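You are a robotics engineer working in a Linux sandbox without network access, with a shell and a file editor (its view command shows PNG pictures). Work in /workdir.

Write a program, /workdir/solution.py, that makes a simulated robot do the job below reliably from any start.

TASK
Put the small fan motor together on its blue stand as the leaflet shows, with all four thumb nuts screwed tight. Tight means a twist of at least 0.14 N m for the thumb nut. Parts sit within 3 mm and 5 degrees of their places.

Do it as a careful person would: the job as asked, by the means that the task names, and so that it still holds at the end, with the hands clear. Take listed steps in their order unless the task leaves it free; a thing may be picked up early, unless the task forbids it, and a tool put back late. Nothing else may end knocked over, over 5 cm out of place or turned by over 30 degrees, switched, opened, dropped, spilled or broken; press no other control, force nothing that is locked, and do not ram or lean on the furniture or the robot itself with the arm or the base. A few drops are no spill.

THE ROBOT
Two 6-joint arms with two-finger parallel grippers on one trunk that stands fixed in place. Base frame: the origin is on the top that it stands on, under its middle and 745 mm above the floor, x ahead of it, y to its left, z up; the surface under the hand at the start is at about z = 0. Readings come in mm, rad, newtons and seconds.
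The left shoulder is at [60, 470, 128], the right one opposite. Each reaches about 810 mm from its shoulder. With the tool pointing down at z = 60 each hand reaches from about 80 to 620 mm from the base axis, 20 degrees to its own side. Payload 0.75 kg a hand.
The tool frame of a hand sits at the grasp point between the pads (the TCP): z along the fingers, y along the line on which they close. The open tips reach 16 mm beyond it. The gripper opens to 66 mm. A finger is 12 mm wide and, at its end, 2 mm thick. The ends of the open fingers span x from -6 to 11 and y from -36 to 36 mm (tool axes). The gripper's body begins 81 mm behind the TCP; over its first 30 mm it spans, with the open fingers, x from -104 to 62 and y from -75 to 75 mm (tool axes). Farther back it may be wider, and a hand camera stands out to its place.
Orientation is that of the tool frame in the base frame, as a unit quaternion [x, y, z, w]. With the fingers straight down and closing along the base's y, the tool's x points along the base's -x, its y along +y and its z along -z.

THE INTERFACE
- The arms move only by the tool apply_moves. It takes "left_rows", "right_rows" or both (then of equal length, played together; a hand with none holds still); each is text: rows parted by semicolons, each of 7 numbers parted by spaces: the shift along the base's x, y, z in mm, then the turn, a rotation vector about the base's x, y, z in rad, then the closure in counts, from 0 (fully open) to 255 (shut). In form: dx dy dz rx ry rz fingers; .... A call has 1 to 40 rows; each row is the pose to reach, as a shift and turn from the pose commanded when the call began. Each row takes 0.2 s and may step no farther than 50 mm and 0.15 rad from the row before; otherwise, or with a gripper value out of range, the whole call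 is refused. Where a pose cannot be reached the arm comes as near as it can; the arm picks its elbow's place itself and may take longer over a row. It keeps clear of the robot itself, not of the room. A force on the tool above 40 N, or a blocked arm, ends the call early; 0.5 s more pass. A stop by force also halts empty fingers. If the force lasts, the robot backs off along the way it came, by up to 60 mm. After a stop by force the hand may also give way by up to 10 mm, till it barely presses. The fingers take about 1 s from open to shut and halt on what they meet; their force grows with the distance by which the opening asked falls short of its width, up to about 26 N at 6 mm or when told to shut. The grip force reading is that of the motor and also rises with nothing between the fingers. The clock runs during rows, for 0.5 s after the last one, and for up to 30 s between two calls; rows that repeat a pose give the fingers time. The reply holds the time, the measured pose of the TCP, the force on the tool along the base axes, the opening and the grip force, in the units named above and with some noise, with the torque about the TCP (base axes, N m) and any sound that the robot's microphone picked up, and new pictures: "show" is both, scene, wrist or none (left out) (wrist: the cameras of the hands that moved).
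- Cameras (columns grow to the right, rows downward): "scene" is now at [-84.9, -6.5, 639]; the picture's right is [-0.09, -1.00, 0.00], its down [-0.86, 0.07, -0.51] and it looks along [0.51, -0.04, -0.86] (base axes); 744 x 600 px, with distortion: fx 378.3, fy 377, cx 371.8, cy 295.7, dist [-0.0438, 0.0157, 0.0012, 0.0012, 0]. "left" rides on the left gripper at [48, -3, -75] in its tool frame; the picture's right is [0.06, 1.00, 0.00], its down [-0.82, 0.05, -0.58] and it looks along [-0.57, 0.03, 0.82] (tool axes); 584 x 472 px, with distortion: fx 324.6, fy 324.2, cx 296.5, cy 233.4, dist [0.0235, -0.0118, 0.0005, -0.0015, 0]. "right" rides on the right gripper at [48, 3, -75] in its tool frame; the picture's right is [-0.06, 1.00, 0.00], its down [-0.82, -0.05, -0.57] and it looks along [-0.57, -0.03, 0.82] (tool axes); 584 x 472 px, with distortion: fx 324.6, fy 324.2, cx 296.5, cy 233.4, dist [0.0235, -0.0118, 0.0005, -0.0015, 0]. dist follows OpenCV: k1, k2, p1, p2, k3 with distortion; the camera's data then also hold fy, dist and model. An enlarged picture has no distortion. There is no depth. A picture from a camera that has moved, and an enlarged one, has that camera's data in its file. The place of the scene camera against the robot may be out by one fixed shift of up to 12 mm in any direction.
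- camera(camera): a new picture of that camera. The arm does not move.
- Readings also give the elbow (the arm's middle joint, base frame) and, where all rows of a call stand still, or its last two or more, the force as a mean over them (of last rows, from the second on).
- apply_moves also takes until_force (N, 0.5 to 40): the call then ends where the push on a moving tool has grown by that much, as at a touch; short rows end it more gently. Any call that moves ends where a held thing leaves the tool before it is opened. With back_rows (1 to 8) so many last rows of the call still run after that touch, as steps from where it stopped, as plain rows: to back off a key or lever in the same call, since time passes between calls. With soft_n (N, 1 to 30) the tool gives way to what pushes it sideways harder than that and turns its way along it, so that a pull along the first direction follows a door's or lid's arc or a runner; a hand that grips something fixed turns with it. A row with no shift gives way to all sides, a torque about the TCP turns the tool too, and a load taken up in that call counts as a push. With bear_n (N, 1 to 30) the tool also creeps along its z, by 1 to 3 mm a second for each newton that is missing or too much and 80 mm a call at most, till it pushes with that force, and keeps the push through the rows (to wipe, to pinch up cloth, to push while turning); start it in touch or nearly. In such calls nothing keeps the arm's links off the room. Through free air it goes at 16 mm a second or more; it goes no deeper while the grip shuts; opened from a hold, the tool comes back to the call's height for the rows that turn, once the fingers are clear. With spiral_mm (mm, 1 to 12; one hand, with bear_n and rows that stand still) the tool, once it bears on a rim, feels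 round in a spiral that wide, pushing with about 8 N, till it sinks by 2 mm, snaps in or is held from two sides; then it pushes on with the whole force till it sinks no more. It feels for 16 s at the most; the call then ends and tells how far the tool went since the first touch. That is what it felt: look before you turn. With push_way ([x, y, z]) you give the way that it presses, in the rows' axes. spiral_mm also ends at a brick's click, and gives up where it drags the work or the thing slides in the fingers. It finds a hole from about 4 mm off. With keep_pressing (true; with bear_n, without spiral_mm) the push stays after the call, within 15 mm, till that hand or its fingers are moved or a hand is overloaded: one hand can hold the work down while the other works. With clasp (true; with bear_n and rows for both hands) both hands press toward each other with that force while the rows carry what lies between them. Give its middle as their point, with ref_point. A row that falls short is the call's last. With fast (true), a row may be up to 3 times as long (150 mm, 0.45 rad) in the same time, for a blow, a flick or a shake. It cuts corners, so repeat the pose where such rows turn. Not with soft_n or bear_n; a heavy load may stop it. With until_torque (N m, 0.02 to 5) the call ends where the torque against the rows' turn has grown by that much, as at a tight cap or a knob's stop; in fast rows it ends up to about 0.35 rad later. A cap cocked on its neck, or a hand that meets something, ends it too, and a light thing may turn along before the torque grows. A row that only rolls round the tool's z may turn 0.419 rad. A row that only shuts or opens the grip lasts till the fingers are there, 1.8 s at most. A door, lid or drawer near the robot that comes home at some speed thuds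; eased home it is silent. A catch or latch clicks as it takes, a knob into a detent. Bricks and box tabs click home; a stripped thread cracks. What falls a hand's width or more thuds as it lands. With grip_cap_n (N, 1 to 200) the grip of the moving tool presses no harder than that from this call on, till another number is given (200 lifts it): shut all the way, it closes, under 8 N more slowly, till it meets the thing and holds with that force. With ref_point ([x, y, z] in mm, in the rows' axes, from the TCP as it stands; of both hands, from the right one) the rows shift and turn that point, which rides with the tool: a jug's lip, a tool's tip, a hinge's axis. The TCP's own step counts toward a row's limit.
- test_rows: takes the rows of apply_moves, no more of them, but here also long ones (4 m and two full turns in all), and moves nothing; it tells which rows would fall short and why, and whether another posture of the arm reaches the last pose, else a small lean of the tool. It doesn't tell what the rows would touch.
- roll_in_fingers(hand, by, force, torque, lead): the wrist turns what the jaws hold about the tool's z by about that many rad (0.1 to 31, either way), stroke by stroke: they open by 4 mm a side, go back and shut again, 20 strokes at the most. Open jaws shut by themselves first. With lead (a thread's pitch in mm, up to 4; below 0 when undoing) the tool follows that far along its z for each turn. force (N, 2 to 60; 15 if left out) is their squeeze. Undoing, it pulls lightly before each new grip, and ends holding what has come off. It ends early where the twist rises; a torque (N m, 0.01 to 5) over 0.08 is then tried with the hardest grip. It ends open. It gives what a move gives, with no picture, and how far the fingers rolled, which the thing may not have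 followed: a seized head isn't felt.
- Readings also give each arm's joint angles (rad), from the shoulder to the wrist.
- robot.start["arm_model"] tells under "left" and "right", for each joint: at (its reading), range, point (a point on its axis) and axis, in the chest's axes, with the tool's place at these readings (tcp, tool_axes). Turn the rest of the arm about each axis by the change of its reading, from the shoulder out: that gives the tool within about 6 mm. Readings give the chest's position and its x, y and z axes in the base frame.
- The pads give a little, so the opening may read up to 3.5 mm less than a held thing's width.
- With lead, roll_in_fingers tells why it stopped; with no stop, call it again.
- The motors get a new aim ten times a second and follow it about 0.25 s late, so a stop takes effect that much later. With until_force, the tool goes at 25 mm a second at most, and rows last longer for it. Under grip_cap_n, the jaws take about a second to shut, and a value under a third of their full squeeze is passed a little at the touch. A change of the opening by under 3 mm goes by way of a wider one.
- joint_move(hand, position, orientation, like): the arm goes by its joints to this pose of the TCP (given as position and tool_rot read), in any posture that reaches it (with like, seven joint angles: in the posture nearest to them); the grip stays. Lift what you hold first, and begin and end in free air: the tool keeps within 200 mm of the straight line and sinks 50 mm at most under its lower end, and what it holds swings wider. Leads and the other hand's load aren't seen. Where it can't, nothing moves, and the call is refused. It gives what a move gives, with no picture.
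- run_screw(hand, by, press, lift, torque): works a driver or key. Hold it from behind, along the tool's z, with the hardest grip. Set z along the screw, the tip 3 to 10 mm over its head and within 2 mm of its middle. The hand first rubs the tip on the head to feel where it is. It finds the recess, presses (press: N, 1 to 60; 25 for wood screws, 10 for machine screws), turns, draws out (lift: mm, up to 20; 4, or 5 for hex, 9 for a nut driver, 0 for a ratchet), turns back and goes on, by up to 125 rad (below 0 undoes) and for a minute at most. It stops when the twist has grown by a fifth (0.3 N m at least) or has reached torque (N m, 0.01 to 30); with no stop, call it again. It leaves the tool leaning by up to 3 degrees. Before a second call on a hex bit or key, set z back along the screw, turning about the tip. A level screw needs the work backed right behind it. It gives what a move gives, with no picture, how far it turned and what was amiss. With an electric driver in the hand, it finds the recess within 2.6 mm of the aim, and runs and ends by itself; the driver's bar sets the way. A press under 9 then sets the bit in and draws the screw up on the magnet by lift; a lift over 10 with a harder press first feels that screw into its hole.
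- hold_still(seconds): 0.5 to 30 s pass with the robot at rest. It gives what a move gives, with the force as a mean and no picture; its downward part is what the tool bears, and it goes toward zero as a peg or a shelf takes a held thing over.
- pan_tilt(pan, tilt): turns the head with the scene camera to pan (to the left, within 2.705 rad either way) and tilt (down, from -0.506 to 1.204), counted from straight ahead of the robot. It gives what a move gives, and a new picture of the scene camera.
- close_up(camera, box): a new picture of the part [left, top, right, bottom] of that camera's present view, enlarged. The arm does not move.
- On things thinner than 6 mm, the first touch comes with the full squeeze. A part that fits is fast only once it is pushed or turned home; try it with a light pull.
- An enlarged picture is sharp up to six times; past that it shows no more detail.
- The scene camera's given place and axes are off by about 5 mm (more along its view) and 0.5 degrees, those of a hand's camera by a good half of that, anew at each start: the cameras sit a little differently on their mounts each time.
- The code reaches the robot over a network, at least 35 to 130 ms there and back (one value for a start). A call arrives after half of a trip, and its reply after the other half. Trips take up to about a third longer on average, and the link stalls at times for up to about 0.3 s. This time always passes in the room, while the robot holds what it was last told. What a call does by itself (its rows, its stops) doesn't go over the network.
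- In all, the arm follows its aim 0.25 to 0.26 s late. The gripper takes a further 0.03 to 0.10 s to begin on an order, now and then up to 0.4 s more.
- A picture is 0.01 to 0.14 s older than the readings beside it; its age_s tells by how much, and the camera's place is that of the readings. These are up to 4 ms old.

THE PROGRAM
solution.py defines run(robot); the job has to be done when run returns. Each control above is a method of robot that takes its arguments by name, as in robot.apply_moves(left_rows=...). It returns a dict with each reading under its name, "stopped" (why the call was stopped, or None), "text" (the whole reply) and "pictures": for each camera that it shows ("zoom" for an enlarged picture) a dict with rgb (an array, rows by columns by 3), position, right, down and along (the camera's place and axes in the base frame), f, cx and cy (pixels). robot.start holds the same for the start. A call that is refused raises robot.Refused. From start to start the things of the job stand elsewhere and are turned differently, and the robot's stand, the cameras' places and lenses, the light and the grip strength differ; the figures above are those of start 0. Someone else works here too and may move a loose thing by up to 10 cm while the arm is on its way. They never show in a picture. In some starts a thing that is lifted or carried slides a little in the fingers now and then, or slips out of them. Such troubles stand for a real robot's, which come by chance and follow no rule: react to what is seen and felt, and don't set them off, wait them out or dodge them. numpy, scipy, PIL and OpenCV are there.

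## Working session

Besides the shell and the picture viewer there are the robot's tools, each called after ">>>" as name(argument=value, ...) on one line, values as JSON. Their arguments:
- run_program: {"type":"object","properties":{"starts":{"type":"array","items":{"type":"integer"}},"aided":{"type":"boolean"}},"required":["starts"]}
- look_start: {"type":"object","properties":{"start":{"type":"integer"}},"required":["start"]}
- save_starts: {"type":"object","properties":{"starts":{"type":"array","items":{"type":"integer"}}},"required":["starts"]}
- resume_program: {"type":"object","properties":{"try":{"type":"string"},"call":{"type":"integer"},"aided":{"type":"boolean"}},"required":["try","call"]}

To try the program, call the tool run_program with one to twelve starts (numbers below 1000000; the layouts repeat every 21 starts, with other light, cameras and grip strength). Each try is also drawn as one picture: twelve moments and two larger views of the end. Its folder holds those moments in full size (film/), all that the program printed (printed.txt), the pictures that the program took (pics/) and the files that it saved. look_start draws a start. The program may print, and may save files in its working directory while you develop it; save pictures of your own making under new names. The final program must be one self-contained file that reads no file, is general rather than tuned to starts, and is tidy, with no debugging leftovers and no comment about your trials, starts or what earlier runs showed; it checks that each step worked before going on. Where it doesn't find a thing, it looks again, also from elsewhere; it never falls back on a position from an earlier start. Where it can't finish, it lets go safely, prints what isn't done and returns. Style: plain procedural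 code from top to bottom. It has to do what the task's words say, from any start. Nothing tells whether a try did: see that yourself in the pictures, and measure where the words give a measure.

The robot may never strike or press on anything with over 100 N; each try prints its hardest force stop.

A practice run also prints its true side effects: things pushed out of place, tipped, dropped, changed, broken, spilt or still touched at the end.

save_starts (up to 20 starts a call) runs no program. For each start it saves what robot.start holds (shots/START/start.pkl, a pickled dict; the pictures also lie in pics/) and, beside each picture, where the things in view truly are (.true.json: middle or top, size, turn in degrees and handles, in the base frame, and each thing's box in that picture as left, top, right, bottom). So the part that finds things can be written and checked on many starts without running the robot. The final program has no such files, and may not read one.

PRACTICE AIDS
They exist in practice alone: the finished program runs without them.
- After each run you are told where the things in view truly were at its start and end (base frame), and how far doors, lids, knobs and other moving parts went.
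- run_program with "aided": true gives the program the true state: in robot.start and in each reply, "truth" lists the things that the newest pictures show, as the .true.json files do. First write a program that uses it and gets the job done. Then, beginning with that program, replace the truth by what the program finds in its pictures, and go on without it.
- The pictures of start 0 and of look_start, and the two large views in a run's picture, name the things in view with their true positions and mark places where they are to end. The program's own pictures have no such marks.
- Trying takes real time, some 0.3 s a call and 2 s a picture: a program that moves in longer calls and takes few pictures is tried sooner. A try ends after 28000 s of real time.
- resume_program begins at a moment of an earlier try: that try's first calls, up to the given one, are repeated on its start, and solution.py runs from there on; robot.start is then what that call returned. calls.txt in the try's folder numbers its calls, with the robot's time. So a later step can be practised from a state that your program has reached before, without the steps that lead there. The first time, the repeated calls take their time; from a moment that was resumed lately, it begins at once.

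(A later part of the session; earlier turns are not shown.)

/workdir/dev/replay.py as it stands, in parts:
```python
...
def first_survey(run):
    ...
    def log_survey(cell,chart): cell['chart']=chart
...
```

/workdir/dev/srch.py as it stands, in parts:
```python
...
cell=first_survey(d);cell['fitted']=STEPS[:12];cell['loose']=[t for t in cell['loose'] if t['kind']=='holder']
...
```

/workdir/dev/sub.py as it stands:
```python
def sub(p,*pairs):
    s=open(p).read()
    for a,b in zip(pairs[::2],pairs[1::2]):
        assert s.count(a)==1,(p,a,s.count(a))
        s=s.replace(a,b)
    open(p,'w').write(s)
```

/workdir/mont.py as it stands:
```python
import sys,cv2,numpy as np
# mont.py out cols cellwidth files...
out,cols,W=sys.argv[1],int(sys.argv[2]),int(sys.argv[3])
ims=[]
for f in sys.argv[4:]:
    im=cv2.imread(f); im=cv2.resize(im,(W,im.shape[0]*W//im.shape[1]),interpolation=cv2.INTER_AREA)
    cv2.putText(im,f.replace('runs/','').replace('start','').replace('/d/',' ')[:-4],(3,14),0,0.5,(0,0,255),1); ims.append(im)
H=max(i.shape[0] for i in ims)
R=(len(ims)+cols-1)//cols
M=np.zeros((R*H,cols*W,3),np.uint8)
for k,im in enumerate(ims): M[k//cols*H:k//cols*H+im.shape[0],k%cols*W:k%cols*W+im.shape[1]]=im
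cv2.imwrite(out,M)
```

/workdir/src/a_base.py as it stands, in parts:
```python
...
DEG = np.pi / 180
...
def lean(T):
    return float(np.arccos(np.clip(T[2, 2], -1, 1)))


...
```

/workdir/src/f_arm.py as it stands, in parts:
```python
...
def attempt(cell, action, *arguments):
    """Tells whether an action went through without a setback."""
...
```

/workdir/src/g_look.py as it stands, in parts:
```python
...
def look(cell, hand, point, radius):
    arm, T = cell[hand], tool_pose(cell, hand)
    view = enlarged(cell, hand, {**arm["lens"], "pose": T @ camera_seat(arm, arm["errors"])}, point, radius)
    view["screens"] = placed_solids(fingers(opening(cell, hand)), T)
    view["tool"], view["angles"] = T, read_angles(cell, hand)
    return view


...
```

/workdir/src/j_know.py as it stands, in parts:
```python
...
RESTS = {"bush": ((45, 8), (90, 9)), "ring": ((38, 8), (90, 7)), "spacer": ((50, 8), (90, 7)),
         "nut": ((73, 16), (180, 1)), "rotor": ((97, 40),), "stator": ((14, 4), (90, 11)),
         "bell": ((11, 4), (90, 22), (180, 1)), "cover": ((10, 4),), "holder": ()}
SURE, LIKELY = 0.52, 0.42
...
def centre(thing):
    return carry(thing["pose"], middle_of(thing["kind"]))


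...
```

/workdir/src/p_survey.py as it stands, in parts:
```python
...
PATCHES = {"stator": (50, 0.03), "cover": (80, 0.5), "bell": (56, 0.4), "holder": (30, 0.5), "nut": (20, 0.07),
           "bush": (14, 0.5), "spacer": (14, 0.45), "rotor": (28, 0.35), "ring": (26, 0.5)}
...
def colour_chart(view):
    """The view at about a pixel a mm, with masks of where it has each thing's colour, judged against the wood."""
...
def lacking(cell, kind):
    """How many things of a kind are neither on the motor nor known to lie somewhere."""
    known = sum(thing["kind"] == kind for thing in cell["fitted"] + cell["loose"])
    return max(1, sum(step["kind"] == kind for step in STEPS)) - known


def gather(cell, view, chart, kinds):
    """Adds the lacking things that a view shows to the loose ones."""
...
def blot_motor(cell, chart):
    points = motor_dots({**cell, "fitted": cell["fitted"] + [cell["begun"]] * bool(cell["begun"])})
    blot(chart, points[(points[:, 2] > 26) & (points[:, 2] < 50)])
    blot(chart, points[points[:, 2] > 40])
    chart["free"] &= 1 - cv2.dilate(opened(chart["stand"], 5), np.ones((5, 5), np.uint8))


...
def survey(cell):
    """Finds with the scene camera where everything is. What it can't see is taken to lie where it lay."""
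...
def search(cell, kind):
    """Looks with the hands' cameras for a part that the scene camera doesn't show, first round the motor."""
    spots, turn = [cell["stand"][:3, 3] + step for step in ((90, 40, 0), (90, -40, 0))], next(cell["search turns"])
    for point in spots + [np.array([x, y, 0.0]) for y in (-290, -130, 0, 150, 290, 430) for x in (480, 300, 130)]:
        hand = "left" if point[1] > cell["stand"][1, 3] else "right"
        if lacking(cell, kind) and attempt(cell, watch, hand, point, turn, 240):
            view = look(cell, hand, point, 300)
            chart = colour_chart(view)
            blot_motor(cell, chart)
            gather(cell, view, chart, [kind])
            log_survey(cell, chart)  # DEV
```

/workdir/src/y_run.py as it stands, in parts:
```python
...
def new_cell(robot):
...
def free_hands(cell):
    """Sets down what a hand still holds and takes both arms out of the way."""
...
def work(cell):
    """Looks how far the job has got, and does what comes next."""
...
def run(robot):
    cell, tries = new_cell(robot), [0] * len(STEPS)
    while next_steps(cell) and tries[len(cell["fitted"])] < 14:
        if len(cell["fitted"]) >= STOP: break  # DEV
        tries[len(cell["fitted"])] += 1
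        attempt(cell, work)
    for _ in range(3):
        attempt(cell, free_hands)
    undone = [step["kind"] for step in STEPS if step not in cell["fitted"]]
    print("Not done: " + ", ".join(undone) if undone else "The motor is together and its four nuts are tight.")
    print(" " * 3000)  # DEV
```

```bash
cd /workdir && cat src/i_plan.py
```

```text
# ---------------------------------------------------------------- choosing hands and grips
# A grasp is the tool's pose in a part's axes; a grip is the part's pose in the tool's axes.

TURNS = np.arange(24) * 15 * DEG
TILTS = (0, 10, 20, 28, 35, 41, 50, 58, -20, -40)
OVERTURNED_TILTS = (90, -90, 140, -130)
FULL_ROLL = 2.8
RELAY_COST = 30.0


def cost_of(choice):
    return choice[0]


def pose_cost(cell, hand, T, width, points, slant=0.0, margin=0.0, graze=0.0):
    """How awkward and tight a pose is; infinite where it can't be had with the slant and graze that are allowed."""
    wrist = carry(T, -HAND_LENGTH * EZ) - SHOULDER[hand]
    if norm(wrist) > 615 + 220 * slant or norm(wrist[:2]) < 135:
        return np.inf
    q, needed = posture_for(cell, hand, T)
    if needed > slant or (q < LOWEST).any() or (q > HIGHEST).any():
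        return np.inf
    room = clearance(cell, hand, T, q, width, points) - margin
    if room < 0.5 - graze:
        return np.inf
    tight = 60 / (np.clip(room, 0.5, 15) + 1) - 3.75 + 60 * max(0, 0.5 - room)
    awkward = 10 * needed / DEG + 12 * max(0, 1 - q[2]) + 60 * max(0, 0.55 - q[4]) + 3 * q[3] ** 2 + 0.4 * q[5] ** 2
    return tight + awkward


def plain_grasp(kind, tilt, turn=0.0):
    """The grasp across a part's axis, with the hand tilted by so many degrees."""
    R = pointing(turn, tilt * DEG)
    across = -R @ [1.0 if kind == "nut" else TIP[0], 0, 12]
    over_tips = across[2] + 4 if abs(tilt) > 60 else -(tip_corners(0) @ R[2]).min()
    return frame((*across[:2], PARTS[kind]["tips"] + over_tips), R)


def rough_grasp(thing, tilt, turn):
    """A grasp that heeds only where a leaning thing lies, and not how."""
    kind, T = thing["kind"], thing["pose"]
    tips, foot = PARTS[kind]["tips"], carry(T, DOTS[kind])[:, 2].min()
    x, y, z = carry(T, (tips + 4) * EZ)
    z = max(foot + 1.5, z - min(8, 0.7 * PARTS[kind]["radius"]))
    return inv(T) @ frame((x, y, z - tips)) @ plain_grasp(kind, tilt, turn)


def release_height(step):
    """The spacer's seat lies inside the winding, so it is let go just above and slides home."""
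    return step["seat"] + {"spacer": 6.0, "nut": 5.7}.get(step["kind"], 0.0)


def sits_too_deep(cell, step, grasp):
    """Tells whether the finger tips would land on the motor before the part is down."""
    tips = carry(home(cell, step, release_height(step)) @ grasp, tip_corners(0))
    return (floor_at(cell, tips) - tips[:, 2]).max() > min(5, step["mouths"][-1] - step["seat"] - 3.3)


def place_cost(cell, hand, step, grasp, turn, points):
    """The cost of putting a part on at a turn. A nut needs the last joint at the start of its stroke."""
    kind, cost = step["kind"], 0.0
    if kind == "nut":
        T = home(cell, step, release_height(step), turn) @ grasp
        if abs(posture_for(cell, hand, T)[0][5] + SIDE[hand] * (FULL_ROLL - 0.1)) > 0.2:
            return np.inf
        return pose_cost(cell, hand, T, 19, points[points[:, 2] < STUD_TOP], 9 * DEG)
    for z, spread in ((release_height(step) + 2, 6), (step["mouths"][0] + 5, 1)):
        T = home(cell, step, z, turn) @ grasp
        if cost < np.inf:
            above = points[points[:, 2] > carry(T, tip_corners(0))[:, 2].min()]
            cost += pose_cost(cell, hand, T, PARTS[kind]["shut"] + spread, above, DEG)
    return cost


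def pick_cost(cell, hand, thing, grasp, width, points):
    """The cost of taking a thing with a grasp from an opening, and that grasp, raised as the floor demands."""
    part, T = PARTS[thing["kind"]], thing["pose"] @ grasp
    if T[2, 2] > -0.55:
        return np.inf, grasp
    tips = carry(T, np.vstack([tip_corners(width), tip_corners(part["shut"])]))
    rise = max(0.0, (floor_at(cell, tips, 1.5) + 0.7 - tips[:, 2]).max())
    T = shifted(T, rise * EZ)
    cost = rise ** 2 + pose_cost(cell, hand, T, width, points, graze=2.5) if rise < 6 else np.inf
    if cost < np.inf:
        cost += pose_cost(cell, hand, shifted(T, 35 * EZ), width, points, 6 * DEG, graze=2.5) / 10
    return cost, inv(thing["pose"]) @ T


def grip_turns(kind):
    return range(0, 24, 6 if kind in ("stator", "bell") else 1)


def place_options(cell, steps):
    """For each hand and tilt, the cost of placing at each turn of the hand about the part."""
    points = obstacles(cell, but=next((thing for thing in cell["loose"] if thing.get("on motor")), None))
    kind, options = steps[0]["kind"], {}
    for hand, tilt in itertools.product(SIDE, [t for t in TILTS if 0 <= t <= {"nut": 0, "rotor": 58}.get(kind, 50)]):
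        costs = np.full(24, np.inf)
        for k in grip_turns(kind):
            costs[k] = min(place_cost(cell, hand, step, plain_grasp(kind, tilt), TURNS[k], points) for step in steps)
        options[hand, tilt] = costs + 1.2 * max(0, tilt - 35)
    return options


def plan_pick(cell, things, options, relay=True):
    """The best way to take one of the things: straight to the motor, or else to a free spot first."""
    kind, plans = things[0]["kind"], []
    part, fold = PARTS[kind], 6 if PARTS[kind]["fold"] else 1
    roundabout = min(costs.min() for costs in options.values()) + RELAY_COST if relay else np.inf
    tilts, widths = TILTS + OVERTURNED_TILTS, {part["open"], min(part["open"], part["shut"] + 9)}
    for thing, hand, tilt, k, width in itertools.product(things, SIDE, tilts, grip_turns(kind), widths):
        direct = options[hand, tilt][k % fold::fold].min() if (hand, tilt) in options else np.inf
        cost = 0.2 * abs(tilt - part["tilt"]) + 6 * (width < part["open"]) + 2 * cell[hand]["parked"]
        plan = {"thing": thing, "hand": hand, "width": width}
        plan.update(tilt=tilt, turn=TURNS[k])  # DEV
        indirect = roundabout + RELAY_COST * (abs(tilt) > 54)
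        plans.append({**plan, "grasp": plain_grasp(kind, tilt, TURNS[k]), "cost": cost + min(direct, indirect),
                      "way": "direct" if direct <= indirect else "relay"})
        if 14 < lean(thing["pose"]) / DEG < (60 if part["fold"] else 120):
            grasp = rough_grasp(thing, tilt, TURNS[k] + heading(thing["pose"] if part["fold"] else cell["stand"]))
            cost += roundabout + RELAY_COST * (2 + abs(grasp[2, 1]))
            plans.append({**plan, "grasp": grasp, "cost": cost, "way": "rough"})
    best, points = {"cost": np.inf}, {id(thing): obstacles(cell, thing) for thing in things}
    for plan in sorted(plans, key=lambda plan: plan["cost"]):
        if plan["cost"] >= best["cost"]:
            break
        thing = plan["thing"]
        cost, grasp = pick_cost(cell, plan["hand"], thing, plan["grasp"], plan["width"], points[id(thing)])
        T = thing["pose"] @ grasp
        failures = sum(norm((T - U)[:3, 3]) < 12 and norm(rotvec(T @ inv(U))) < 0.3 for U in cell["failed grips"])
        cost += plan["cost"] + 25 * failures
        if cost < best["cost"] and keeps_clear(cell, plan["hand"], T):
            best = {**plan, "cost": cost, "grasp": grasp}
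    return best


def plan_place(cell, hand, steps):
    """The step and the turn at which the part in the hand is best put on, if there is one."""
    points, grasp = obstacles(cell), inv(cell[hand]["grip"])
    turns = TURNS[::6] if PARTS[steps[0]["kind"]]["fold"] else TURNS
    cost, step, turn = min(((place_cost(cell, hand, step, grasp, turn, points), step, turn)
                            for step in steps for turn in turns), key=cost_of)
    log(cell, "place", hand, step["at"], round(turn / DEG), "cost %.1f" % cost)  # DEV
    return (step, turn) if cost < np.inf and not sits_too_deep(cell, step, grasp) else None


def free_spots(cell, hand, taker, points):
    """Level spots with room for the held part, which its hand and the next one can reach; the best first."""
    radius, chosen = PARTS[cell[hand]["holds"]]["radius"], []
    spots = np.array(list(itertools.product(np.r_[130:500:12.0], np.r_[-330:400:12.0], [0.0])))
    spots = spots[floor_at(cell, spots, radius + 20) == floor_at(cell, spots, -radius - 12)]
    spots[:, 2] = floor_at(cell, spots)
    room = cKDTree(points[:, :2]).query(spots[:, :2])[0] - radius
    tall = cKDTree(points[points[:, 2] > 70, :2]).query(spots[:, :2])[0]
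    away = np.linalg.norm(spots - tool_pose(cell, hand)[:3, 3], axis=1)
    merit = room.clip(max=50) + tall.clip(max=130) / 3 - away / 50
    for each in (hand, taker):
        merit -= (np.abs(np.linalg.norm((spots - SHOULDER[each])[:, :2], axis=1) - 410) - 110).clip(0) / 2
    merit[room < 15] = -np.inf
    while len(chosen) < 10 and merit.max() > -np.inf:
        chosen.append(spots[np.argmax(merit)])
        merit[np.linalg.norm(spots - chosen[-1], axis=1) < 45] = -np.inf
    return chosen


def plan_relay(cell, hand, steps):
    """Where to stand the held part so that it can be taken again better; on its side, if the hand can't right it."""
    kind, grasp, points = cell[hand]["holds"], inv(cell[hand]["grip"]), obstacles(cell)
    options, best = place_options(cell, steps), (np.inf, frame())
    taker = min(options, key=lambda option: options[option].min() + 4 * (option[0] != hand))
    tilt, rest, grasps = np.arctan2(-grasp[2, 0], -grasp[2, 2]) / DEG, frame(), [grasp]
    if not -44 < tilt < (45 if kind == "rotor" else 54):
        R = rot(np.sign(tilt) * np.pi / 2 * EY) @ rot(np.arctan2(grasp[0, 1], grasp[1, 1]) * EZ)
        rest = frame(-(DOTS[kind] @ R[2]).min() * EZ, R)
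        grasps.append(turned(grasp, (tilt - np.clip(tilt, -40, 50)) * DEG * grasp[:3, 1], carry(grasp, PADS)))
    width = opening(cell, hand) + 10
    for spot in free_spots(cell, hand, taker[0], points):
        cost, pose = min(((sum(pose_cost(cell, hand, pose @ each, width, points) for each in grasps), pose)
                          for pose in (frame(spot, rot(turn * EZ)) @ rest for turn in TURNS)), key=cost_of)
        if cost < best[0] and len(grasps) == 1:
            onward = plan_pick(cell, [{"kind": kind, "pose": pose}], options, relay=False)["cost"]
            cost += onward - options[taker].min() if onward < np.inf else 200
        best = min(best, (cost, pose), key=cost_of)
        if best[0] < 15:
            break
    log(cell, "relay", hand, "->", taker, "at", best[1][:3, 3], "tilt %.0f cost %.1f" % (tilt, best[0]))  # DEV
    if best[0] == np.inf:
        raise RuntimeError("there is no free spot for the %s" % kind)
    return best[1]


def watch(cell, hand, point, turn=0.0, distance=190.0, tilt=10):
    """Takes the empty hand to where its camera sees a point from above, turned so far from the arm's line."""
    points, seat, choices = obstacles(cell), cell[hand]["seat"][:3, 3], []
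    for farther, aside, steep in itertools.product((0, 40, 90), (0, -0.5, 0.5, -1, 1), (-10, 0, 10, 20, 30, 40)):
        R = pointing(bearing_of(hand, point) + turn + aside, steep * DEG)
        T = frame(point - R @ (seat + (distance + farther) * rot(-22 * DEG * EY)[:, 2]), R)
        choices.append((farther / 8 + 8 * abs(aside) + abs(steep - tilt) / 4, T))
    best = (np.inf, None)
    for cost, T in sorted(choices, key=cost_of):
        if cost < best[0]:
            best = min(best, (cost + pose_cost(cell, hand, T, FULL_OPENING, points, margin=18), T), key=cost_of)
    if best[1] is None:
        raise RuntimeError("the %s hand can't get a view of %s" % (hand, np.round(point)))
    park(cell, OTHER[hand])
    travel(cell, hand, best[1], FULL_OPENING)
```

```bash
cd /workdir && cat > /tmp/e.py <<'EOF'
exec(open('dev/sub.py').read())
sub('src/j_know.py','''"nut": ((73, 16), (180, 1)),''','''"nut": ((73, 16), (90, 16), (180, 1)),''')
sub('src/p_survey.py','''    """Looks with the hands' cameras for a part that the scene camera doesn't show, first round the motor."""
    spots, turn = [cell["stand"][:3, 3] + step for step in ((90, 40, 0), (90, -40, 0))], next(cell["search turns"])
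''','''    """Looks with the hands' cameras for a part that the scene camera doesn't show, till it is sure of a find."""
    spots, turn = [cell["stand"][:3, 3] + step for step in ((90, 40, 0), (90, -40, 0))], next(cell["search turns"])
    finds = []
''','''        if lacking(cell, kind) and attempt(cell, watch, hand, point, turn, 240):
            view = look(cell, hand, point, 300)
            chart = colour_chart(view)
            blot_motor(cell, chart)
            gather(cell, view, chart, [kind])
            log_survey(cell, chart)  # DEV
''','''        if all(thing["agreement"] < SURE for thing in finds) and attempt(cell, watch, hand, point, turn, 240):
            view, known = look(cell, hand, point, 300), list(cell["loose"])
            chart = colour_chart(view)
            blot_motor(cell, chart)
            gather(cell, view, chart, [kind])
            log_survey(cell, chart)  # DEV
            finds, cell["loose"] = finds + cell["loose"][len(known):], known
    cell["loose"] += sorted(finds, key=lambda thing: -thing["agreement"])[:1]
''')
sub('src/y_run.py','''tries[len(cell["fitted"])] < 14:''','''tries[len(cell["fitted"])] < 20:''','''        attempt(cell, free_hands)
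    undone =''','''        attempt(cell, free_hands)
    if cell["begun"]:
        attempt(cell, survey)
    undone =''')
EOF
python3 /tmp/e.py && cat dev/replay.py dev/lib.py dev/srch.py && grep -n "def attempt" -A14 src/*.py
```

```text
exec(open('/workdir/dev/lib.py').read())
def first_survey(run):
    "replays the first survey of a run from its pictures"
    F=sorted(glob.glob(run+'/pics/*.png'),key=lambda f:int(os.path.basename(f).split('_')[0]))
    F=iter([f for f in F if not os.path.basename(f).startswith('000')])
    global ask,log_survey,check_empty
    def ask(cell,control,**a): p=loadpic(next(F));return {'pictures':{'zoom':p,'scene':p}}
    def log_survey(cell,chart): cell['chart']=chart
    def check_empty(*a): pass
    cell={"fitted": [], "loose": [], "failed grips": [],"begun": None, "tight": [], "shaft": np.zeros(2),"mistakes":[],"head poses":itertools.cycle(HEAD_POSES)}
    survey(cell);return cell
import sys,pickle,json,glob,os,time
for f in sorted(glob.glob('/workdir/src/[a-y]_*.py')): exec(compile(open(f).read(),f,'exec'))
np.set_printoptions(precision=2,suppress=True,linewidth=200)
def loadpic(f):
    p=json.load(open(f[:-4]+'.json')); p={k:(np.array(v) if isinstance(v,list) else v) for k,v in p.items()}; p['rgb']=cv2.imread(f)[:,:,::-1]; return p
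def rpose(r,h): return frame(r[h+'_position'],Rotation.from_quat(r[h+'_tool_rot']).as_matrix())
def overlay(v,shape,T,k=2,im=None,col=(0,255,0)):
    if im is None: im=cv2.resize(v['rgb'][:,:,::-1],None,fx=k,fy=k,interpolation=cv2.INTER_CUBIC)
    P,t,w=seen_edges(shape,T,v)
    for (u,vv),ww in zip(project(v,carry(T,P)),w): cv2.circle(im,(int(round((u+.5)*k-.5)),int(round((vv+.5)*k-.5))),1 if k>1.5 else 0,col if ww>.6 else (255,255,0),-1)
    return im
def loadview(f):
    v,b,T=pickle.load(open(f,'rb'));v['rgb']=cv2.imdecode(b,1);v['image']=smoothed(v['rgb']);return v,T
def log(*a):pass
def draw(*a):pass
exec(open('/workdir/dev/replay.py').read())
d='/workdir/runs/048_start513'
cell=first_survey(d);cell['fitted']=STEPS[:12];cell['loose']=[t for t in cell['loose'] if t['kind']=='holder']
F=sorted(glob.glob(d+'/pics/*.png'),key=lambda f:int(os.path.basename(f).split('_')[0]))
P=[(int(os.path.basename(f).split('_')[0]),f,json.load(open(f[:-3]+'json'))) for f in F]
P=[p for p in P if 1575<p[0]<1960 and p[2]['position'][2]<500]
ins=[i for i,p in enumerate(P) if p[2]['f']>500][:9]
os.system('python3 /workdir/mont.py /workdir/view/a.jpg 9 150 '+' '.join(P[i][1] for i in ins))
for i in ins:
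    view=make_view(loadpic(P[i-1][1]));chart=colour_chart(view);blot_motor(cell,chart)
    c={**cell,'loose':list(cell['loose'])};gather(c,view,chart,['nut']);v=make_view(loadpic(P[i][1]))
    print(P[i-1][0],P[i][0],at_height(v,np.array([292,237.]),10)[:2].astype(int),[(centre(t).astype(int),round(float(t['agreement']),2)) for t in c['loose'][1:]],flush=True)
src/f_arm.py:16:def attempt(cell, action, *arguments):
src/f_arm.py-17-    """Tells whether an action went through without a setback."""
src/f_arm.py-18-    try:
src/f_arm.py-19-        action(cell, *arguments)
src/f_arm.py-20-        return True
src/f_arm.py-21-    except (RuntimeError, ValueError, cv2.error, cell["robot"].Refused) as setback:
src/f_arm.py-22-        log(cell, "TROUBLE", setback, where_raised())  # DEV
src/f_arm.py-23-        print("Setback:", setback)
src/f_arm.py-24-        return False
src/f_arm.py-25-
src/f_arm.py-26-
src/f_arm.py-27-def read_pose(cell, hand):
src/f_arm.py-28-    reading = cell["reading"]
src/f_arm.py-29-    return frame(reading[hand + "_position"], Rotation.from_quat(reading[hand + "_tool_rot"]).as_matrix())
src/f_arm.py-30-
```

```bash
cd /workdir && (timeout 500 python3 dev/sur5.py 048_start513 1506 1560 > /tmp/o1 2>&1 &) ; timeout 500 python3 dev/srch.py; sleep 5; cat /tmp/o1; nproc; cat dev/sur4.py
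```

```text
1592 1595 [139  55] [(array([130,  78,  10]), 0.58)]
1618 1621 [372 616] []
1643 1646 [598 521] []
1679 1682 [376 606] []
1714 1717 [139  62] [(array([129,  87,   9]), 0.63)]
1740 1743 [600 527] [(array([579, 543,   7]), 0.48)]
1775 1778 [393 566] [(array([358, 676,  10]), 0.46)]
1811 1814 [139  61] [(array([128,  88,   9]), 0.62)]
1913 1916 [138  60] [(array([134,  77,   9]), 0.62)]
1506 [[64, 42], [71, 33], [54, 41], [373, 546]]
   nut [64.85 42.43] -> [69.61 40.83  9.87] 0.44 lean 92 out 0.82
   nut [71.85 33.21] -> [70.37 42.75  9.91] 0.45 lean 90 out 0.57
   nut [54.25 41.14] -> [63.63 44.61 11.07] 0.39 lean 175 out 0.40
   nut [355.74 546.54] -> [357.12 557.06   9.78] 0.37 lean 99 out 0.22
[('holder', array([429.4 , -61.29,  17.26])), ('nut', array([70.37, 42.75,  9.91]))]
1560 [[126, 80], [138, 76], [373, 546], [211, 553]]
   nut [126.21  80.42] -> [133.45  81.04  10.76] 0.60 lean 89 out 0.81
[('holder', array([429.4 , -61.29,  17.26])), ('nut', array([133.45,  81.04,  10.76]))]
2
# colour-blind test: blank one kind's colour mask, or hide that kind and see whether something false is taken
exec(open('/workdir/dev/replay.py').read())
_g=gather;KEEP={}
def gather(cell,view,chart,kinds):
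    KEEP.update(view=view,chart={**chart,'free':chart['free'].copy()});_g(cell,view,chart,kinds)
for d in sorted(sum([glob.glob('/workdir/runs/%s'%p) for p in sys.argv[1:]],[])):
    t0=time.time();cell=first_survey(d);out=['%.0fs'%(time.time()-t0),[k for k in PATCHES if lacking(cell,k)]]
    for kind in PARTS:
        real=[t for t in cell['loose'] if t['kind']==kind]
        c={**cell,'loose':[t for t in cell['loose'] if t['kind']!=kind]}
        ch={**KEEP['chart'],'free':KEEP['chart']['free'].copy(),kind:KEEP['chart'][kind]&False}
        _g(c,KEEP['view'],ch,[kind]);got=[t for t in c['loose'] if t['kind']==kind]
        miss=sum(all(apart(r,g)>4 for g in got) for r in real)
        if miss: out.append('miss %s x%d'%(kind,miss))
        c={**cell,'loose':[t for t in cell['loose'] if t['kind']!=kind]};ch={**KEEP['chart'],'free':KEEP['chart']['free'].copy()}
        for r in real: blot(ch,carry(r['pose'],DOTS[kind]))
        t0=time.time();_g(c,KEEP['view'],ch,[kind]);out.append('%.0f'%(time.time()-t0))
        out+=['FALSE %s %.2f %s'%(kind,g['agreement'],centre(g)[:2].astype(int)) for g in c['loose'] if g['kind']==kind and all(apart(r,g)>6 for r in real)]
    print(d[-12:],*out,flush=True)
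```

```bash
cd /workdir && cat build.py && cat dev/z.py | head -80 && cat > dev/sur6.py <<'EOF'
exec(open('/workdir/dev/replay.py').read())
for d in sorted(sum([glob.glob('/workdir/runs/%s'%p) for p in sys.argv[1:]],[])):
    t0=time.time();cell=first_survey(d)
    print(d[-12:],'%.0fs'%(time.time()-t0),[k for k in PATCHES if lacking(cell,k)],[(round(t['agreement'],2),round(lean(t['pose'])/DEG)) for t in cell['loose'] if t['kind']=='nut'],flush=True)
EOF
(timeout 500 python3 dev/sur6.py '044_*' > /tmp/o1 2>&1 &); timeout 500 python3 dev/sur6.py '048_*' | sed 's/np.float64//g'; sleep 10; sed 's/np.float64//g' /tmp/o1
```

```text
import sys,glob,re
# python3 build.py [extra dev file] ; "final" strips DEV lines
s=''.join(open(f).read() for f in sorted(glob.glob('/workdir/src/[a-y]_*.py')))
for a in sys.argv[1:]:
    if a=='final': s=''.join(l for l in s.splitlines(True) if '# DEV' not in l)
    elif '=' in a: s+='\n'+a+'\n'
    else: s+='\n'+open(a).read()
open('/workdir/solution.py','w').write(s.rstrip()+'\n')
compile(s,'solution.py','exec')
import os,pickle,time
np.set_printoptions(precision=1,suppress=True,linewidth=220)
KIND={'bronze bush':'bush','felt oil ring':'ring','copper wound stator':'stator','rotor':'rotor','shaft spacer':'spacer','end bell':'bell','round vented cover':'cover','thumb nut':'nut'}
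def log(cell,*a): print('%6.1f'%cell['reading']['time'],*a,flush=True)
def truth_world(cell,T,first):
    S=[t for t in T if 'stand' in t['name']][0]['centre']
    if first:
        cell['stand']=frame([S[0],S[1],9]);cell['board']=frame([S[0]+10,S[1],9]);cell['leaflet']=cell['heaps']=np.zeros((0,3))
        for t in T:
            if 'leaflet' in t['name']:
                cell['leaflet']=carry(frame([*t['centre'][:2],0],rot((t['yaw']+90)*DEG*EZ)),[(-96+z*.52,y,z) for y in np.linspace(-210,210,29) for z in np.linspace(0,265,20)])
    cell['loose']=[{'kind':'holder','pose':frame(carry(cell['board'],[75,-140,0])),'misses':[]}]
    for t in T:
        if t['name'] in KIND and (np.abs(np.subtract(t['centre'][:2],S[:2])).max()>32):
            k=KIND[t['name']];c=np.array(t['centre']);d=c-cell['board'][:3,3];out=np.sign(d[0])*EX if abs(abs(d[0])-135)<abs(abs(d[1])-310) else np.sign(d[1])*EY
            R=rot(np.cross(EZ,out)*t['tilt']*DEG)@rot((t['yaw']*DEG if PARTS[k]['fold'] else 0)*EZ)
            if t['tilt']>60: R=rot(t['yaw']*DEG*EZ)@rot(t['tilt']*DEG*EY)
            cell['loose'].append({'kind':k,'pose':frame(c-R[:,2]*PARTS[k]['height']/2,R),'misses':[]})
import traceback
STOP=99;NP=[0]
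def draw(cell,view,shape,T,name):
    k=1.3;im=cv2.resize(view['rgb'][:,:,::-1],None,fx=k,fy=k,interpolation=cv2.INTER_CUBIC);P,t,w=seen_edges(shape,T,view)
    for (u,v) in project(view,carry(T,P)): cv2.circle(im,(int(round((u+.5)*k-.5)),int(round((v+.5)*k-.5))),1,(0,255,0),-1)
    os.makedirs('d',exist_ok=True);cv2.imwrite('d/%06.1f_%s.jpg'%(cell['reading']['time'],name),im)
    pickle.dump(({k:v for k,v in view.items() if k in('f','c','pose','screens','tool','height doubt')},cv2.imencode('.webp',view['rgb'],[cv2.IMWRITE_WEBP_QUALITY,95])[1],T),open('d/%06.1f_%s.pkl'%(cell['reading']['time'],name),'wb'))
def where(cell,hand):
    arm=cell[hand];T=inv(arm['drift']@cell['stand'])@tool_pose(cell,hand)@arm['grip']
    return '%s %s F %s'%(T[:3,3],T[:2,2]/DEG,cell['reading'][hand+'_wrist_force'])
MAXT=4
def where_raised():
    global STOP
    NP[0]+=1
    if NP[0]>=MAXT: STOP=0
    return '>'.join(f.name for f in traceback.extract_tb(__import__('sys').exc_info()[2])[1:])
def log_survey(cell,ch):
    if 'reading' not in cell: cell['chart']=ch;return
    cv2.imwrite('d/%06.1f_survey.jpg'%cell['reading']['time'],(ch['rgb'][:,:,::-1]*(.6+.4*ch['free'][...,None])).astype(np.uint8))
    log(cell,'SURVEY fitted',len(cell['fitted']),'cpu %.0f'%time.process_time(),' '.join('%s%s(%.0f,%.0f%s)%.0f'%(t['kind'][:3],'?'*bool(t.get('unseen')),*centre(t)[:2],',L%.0f'%(lean(t['pose'])/DEG) if lean(t['pose'])>.1 else '',100*t.get('agreement',0)) for t in cell['loose']),'lacking',[k for k in PATCHES if lacking(cell,k)])
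    pickle.dump({k:v for k,v in cell.items() if k not in('robot','head poses','reading','scene','left','right')},open('d/%06.1f_cell.pkl'%cell['reading']['time'],'wb'))
_ask=ask
def ask(cell,control,**a):
    r=_ask(cell,control,**a)
    for l in r['text'].split('\n'):
        if 'sound' in l.lower() or 'heard' in l.lower(): log(cell,'SOUND',l[:150])
    return r
def check_empty(cell,view):
    if view and next_steps(cell) and not cell['begun']: print('  EMPTY',end='');check_begun({**cell,'begun':next_steps(cell)[0],'fitted':list(cell['fitted']),'loose':[],'reading':{'time':cell['reading']['time']+.1}},view)
048_start512 8s [] [(0.78, 0), (0.77, 0), (0.77, 0), (0.73, 0)]
048_start513 4s [] [(0.77, 0), (0.76, 0), (0.75, 0), (0.71, 0)]
048_start514 6s [] [(0.77, 0), (0.75, 0), (0.75, 0), (0.74, 0)]
048_start515 5s [] [(0.76, 0), (0.76, 0), (0.75, 0), (0.72, 0)]
048_start516 6s [] [(0.76, 0), (0.76, 0), (0.72, 0), (0.58, 0)]
048_start517 8s [] [(0.81, 0), (0.77, 0), (0.75, 0), (0.75, 0)]
048_start518 6s [] [(0.79, 0), (0.78, 0), (0.75, 0), (0.72, 0)]
048_start519 5s [] [(0.78, 0), (0.74, 0), (0.72, 0), (0.71, 0)]
048_start520 9s [] [(0.79, 0), (0.76, 0), (0.73, 0), (0.44, 70)]
048_start521 5s [] [(0.78, 0), (0.77, 0), (0.77, 0), (0.71, 0)]
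048_start522 6s [] [(0.75, 0), (0.74, 0), (0.73, 0), (0.72, 0)]
048_start523 5s [] [(0.74, 0), (0.73, 0), (0.7, 0), (0.68, 0)]
044_start500 4s [] [(0.79, 0), (0.79, 0), (0.76, 0), (0.75, 0)]
044_start501 6s [] [(0.77, 0), (0.75, 0), (0.74, 0), (0.73, 0)]
044_start502 6s [] [(0.8, 0), (0.75, 0), (0.72, 0), (0.7, 0)]
044_start503 5s [] [(0.74, 0), (0.71, 0), (0.71, 0), (0.69, 0)]
044_start504 6s [] [(0.78, 0), (0.75, 0), (0.74, 0), (0.73, 0)]
044_start505 8s [] [(0.77, 0), (0.72, 0), (0.68, 0), (0.68, 0)]
044_start506 13s ['nut'] [(0.76, 0), (0.75, 0), (0.74, 0)]
044_start507 7s [] [(0.75, 0), (0.74, 0), (0.72, 0), (0.67, 0)]
044_start508 10s [] [(0.8, 0), (0.77, 0), (0.74, 0), (0.73, 0)]
044_start509 4s [] [(0.73, 0), (0.73, 0), (0.72, 0), (0.72, 0)]
044_start510 4s [] [(0.77, 0), (0.73, 0), (0.71, 0), (0.7, 0)]
044_start511 6s ['holder'] [(0.8, 0), (0.73, 0), (0.72, 0), (0.61, 78)]
```

```bash
cd /workdir && cat > dev/sur7.py <<'EOF'
exec(open('/workdir/dev/replay.py').read())
ims=[]
for d in ('048_start520','044_start506','044_start511'):
    for rests in (((73,16),(180,1)),((73,16),(90,16),(180,1))):
        RESTS['nut']=rests
        cell=first_survey('/workdir/runs/'+d)
        print(d,[k for k in PATCHES if lacking(cell,k)],[(centre(t).astype(int).tolist(),round(float(t['agreement']),2),round(lean(t['pose'])/DEG)) for t in cell['loose'] if t['kind']=='nut'],flush=True)
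    ch=cell['chart'];cv2.imwrite('/tmp/%s.jpg'%d,(ch['rgb'][:,:,::-1]*(.6+.4*ch['free'][...,None])).astype(np.uint8))
EOF
python3 dev/sur7.py; python3 mont.py view/a.jpg 3 660 /tmp/048_start520.jpg /tmp/044_start506.jpg /tmp/044_start511.jpg; cat runs/044_start506/printed.txt runs/048_start520/printed.txt
```

```text
048_start520 [] [([425, -51, 18], 0.79, 0), ([224, -146, 18], 0.76, 0), ([213, 78, 18], 0.73, 0), ([122, 146, 8], 0.44, 70)]
048_start520 [] [([425, -51, 18], 0.79, 0), ([224, -146, 18], 0.76, 0), ([213, 78, 18], 0.73, 0), ([122, 146, 8], 0.44, 70)]
044_start506 ['nut'] [([410, -126, 18], 0.76, 0), ([270, -22, 18], 0.75, 0), ([140, 32, 9], 0.74, 0)]
044_start506 ['nut'] [([410, -126, 18], 0.76, 0), ([270, -22, 18], 0.75, 0), ([140, 32, 9], 0.74, 0)]
044_start511 ['holder'] [([238, -224, 18], 0.8, 0), ([161, -233, 9], 0.73, 0), ([312, -268, 18], 0.72, 0), ([209, -117, 8], 0.61, 78)]
044_start511 ['holder'] [([238, -224, 18], 0.8, 0), ([161, -233, 9], 0.73, 0), ([312, -268, 18], 0.72, 0), ([209, -117, 8], 0.61, 78)]
Nut tightened to about 0.20 N m.
Nut tightened to about 0.20 N m.
Nut tightened to about 0.20 N m.
Nut tightened to about 0.20 N m.
The motor is together and its four nuts are tight.
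Setback: the fingers don't get round the bush
Nut tightened to about 0.20 N m.
Nut tightened to about 0.20 N m.
Nut tightened to about 0.20 N m.
Nut tightened to about 0.20 N m.
The motor is together and its four nuts are tight.
```

View /workdir/view/a.jpg

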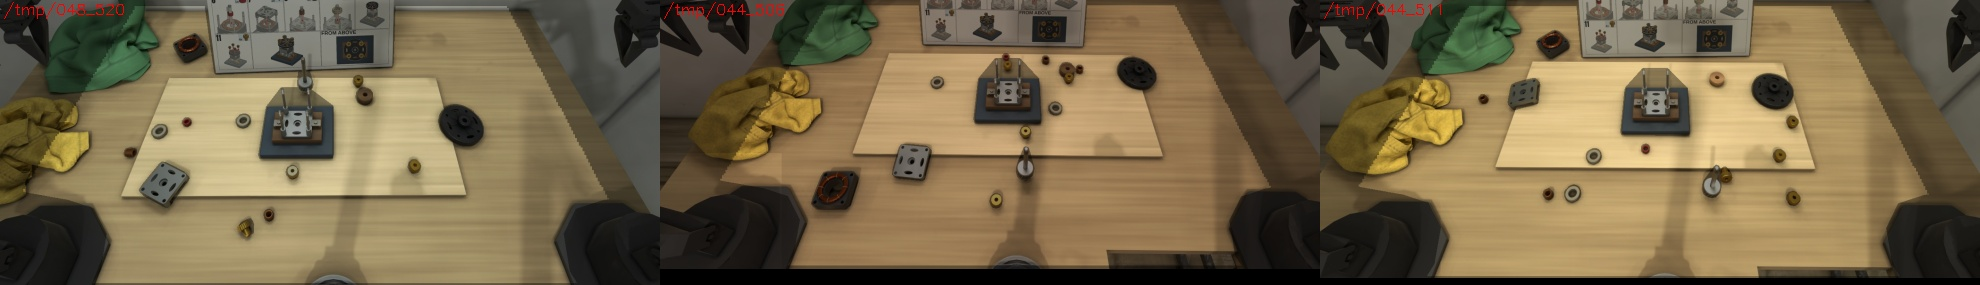

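```bash
cd /workdir && cat > dev/search_test.py <<'EOF'
def run(robot):
    cell=new_cell(robot);work(cell);free_hands(cell);survey(cell)
    for kind in ('nut','spacer'):
        t=max((t for t in cell['loose'] if t['kind']==kind),key=lambda t:centre(t)[1]);cell['loose']=[o for o in cell['loose'] if o is not t]
        n=len(cell['loose']);t0=cell['reading']['time'];search(cell,kind)
        print('RESULT',kind,centre(t),[(centre(o),o['agreement']) for o in cell['loose'][n:]],cell['reading']['time']-t0)
    free_hands(cell)
EOF
python3 build.py final dev/search_test.py
```

```text
(no output)
```

>>> run_program(starts=[520])

```text
start 520: the program ran to its end; ended at 109 s after 68 calls; force stops 0; side effects: none; picture: runs/049_start520/film.png
truly, at the start (base frame, mm): bronze bush middle [263.0, 396.0, 7.0], turned -180.0 degrees; felt oil ring middle [329.0, 186.0, 14.0], turned -161.0 degrees; bronze bush middle [145.0, 111.0, 7.0], turned -67.0 degrees; felt oil ring middle [305.0, 351.0, 14.0], turned 52.0 degrees; copper wound stator middle [536.0, 352.0, 17.0], turned 39.0 degrees; rotor middle [403.0, 60.0, 68.0], turned -28.0 degrees; shaft spacer middle [326.0, 302.0, 14.0], turned -147.0 degrees; end bell middle [195.0, 303.0, 18.0], turned 65.0 degrees; round vented cover middle [319.0, -266.0, 18.0], turned 16.0 degrees; thumb nut middle [122.0, 147.0, 9.0], turned -39.0 degrees; thumb nut middle [425.0, -57.0, 20.0], turned 130.0 degrees; thumb nut middle [214.0, 74.0, 20.0], turned 19.0 degrees; thumb nut middle [224.0, -151.0, 20.0], turned 1.0 degrees; yellow t-shirt middle [261.0, 608.0, 32.0], its own corners (two of the hem, then the upper outer ends) [[240.0, 665.0, 1.0], [287.0, 615.0, 1.0], [251.0, 502.0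, 4.0], [225.0, 580.0, 1.0]], the middle of its top edge [228.0, 593.0, 59.0], 18% lying open; green shorts middle [551.0, 564.0, 31.0], its own corners (two of the hem, then the upper outer ends) [[588.0, 533.0, 1.0], [625.0, 630.0, 2.0], [434.0, 630.0, 2.0], [509.0, 511.0, 2.0]], the middle of its top edge [450.0, 478.0, 1.0], 22% lying open; motor stand middle [303.0, 70.0, 68.0], turned -90.0 degrees
truly, at the end (base frame, mm): bronze bush middle [263.0, 396.0, 7.0], turned -180.0 degrees; felt oil ring middle [329.0, 186.0, 14.0], turned -161.0 degrees; bronze bush middle [145.0, 111.0, 7.0], turned -67.0 degrees; felt oil ring middle [305.0, 351.0, 14.0], turned 52.0 degrees; copper wound stator middle [536.0, 352.0, 17.0], turned 39.0 degrees; rotor middle [403.0, 60.0, 68.0], turned -28.0 degrees; shaft spacer middle [326.0, 302.0, 14.0], turned -147.0 degrees; end bell middle [195.0, 303.0, 18.0], turned 65.0 degrees; round vented cover middle [319.0, -266.0, 18.0], turned 16.0 degrees; thumb nut middle [122.0, 147.0, 9.0], turned -39.0 degrees; thumb nut middle [425.0, -57.0, 20.0], turned 130.0 degrees; thumb nut middle [214.0, 74.0, 20.0], turned 19.0 degrees; thumb nut middle [224.0, -151.0, 20.0], turned 1.0 degrees; yellow t-shirt middle [261.0, 608.0, 32.0], its own corners (two of the hem, then the upper outer ends) [[240.0, 665.0, 1.0], [287.0, 615.0, 1.0], [251.0, 502.0, 4.0], [225.0, 580.0, 1.0]], the middle of its top edge [228.0, 593.0, 59.0], 18% lying open; green shorts middle [551.0, 564.0, 31.0], its own corners (two of the hem, then the upper outer ends) [[588.0, 533.0, 1.0], [625.0, 630.0, 2.0], [434.0, 630.0, 2.0], [509.0, 511.0, 2.0]], the middle of its top edge [450.0, 478.0, 1.0], 22% lying open
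RESULT nut [122.10420622 146.83375497   8.49430113] [(array([121.31691551, 146.89833624,  10.08939683]), 0.6298990090625722)] 37.0
RESULT spacer [323.84884449 306.47770948  13.39129916] [(array([323.5639365 , 305.5495675 ,  13.54400626]), np.float64(0.7289872464521753))] 7.799999999999997
```

```bash
cd /workdir && python3 build.py final && python3 dev/lint.py
```

```text
unused globals ['run']
2039 lines; over 120: 0 over 130: 0
no docstring: ['frame', 'ask', 'rows_for', 'look', 'blot_motor', 'new_cell', 'run']
```

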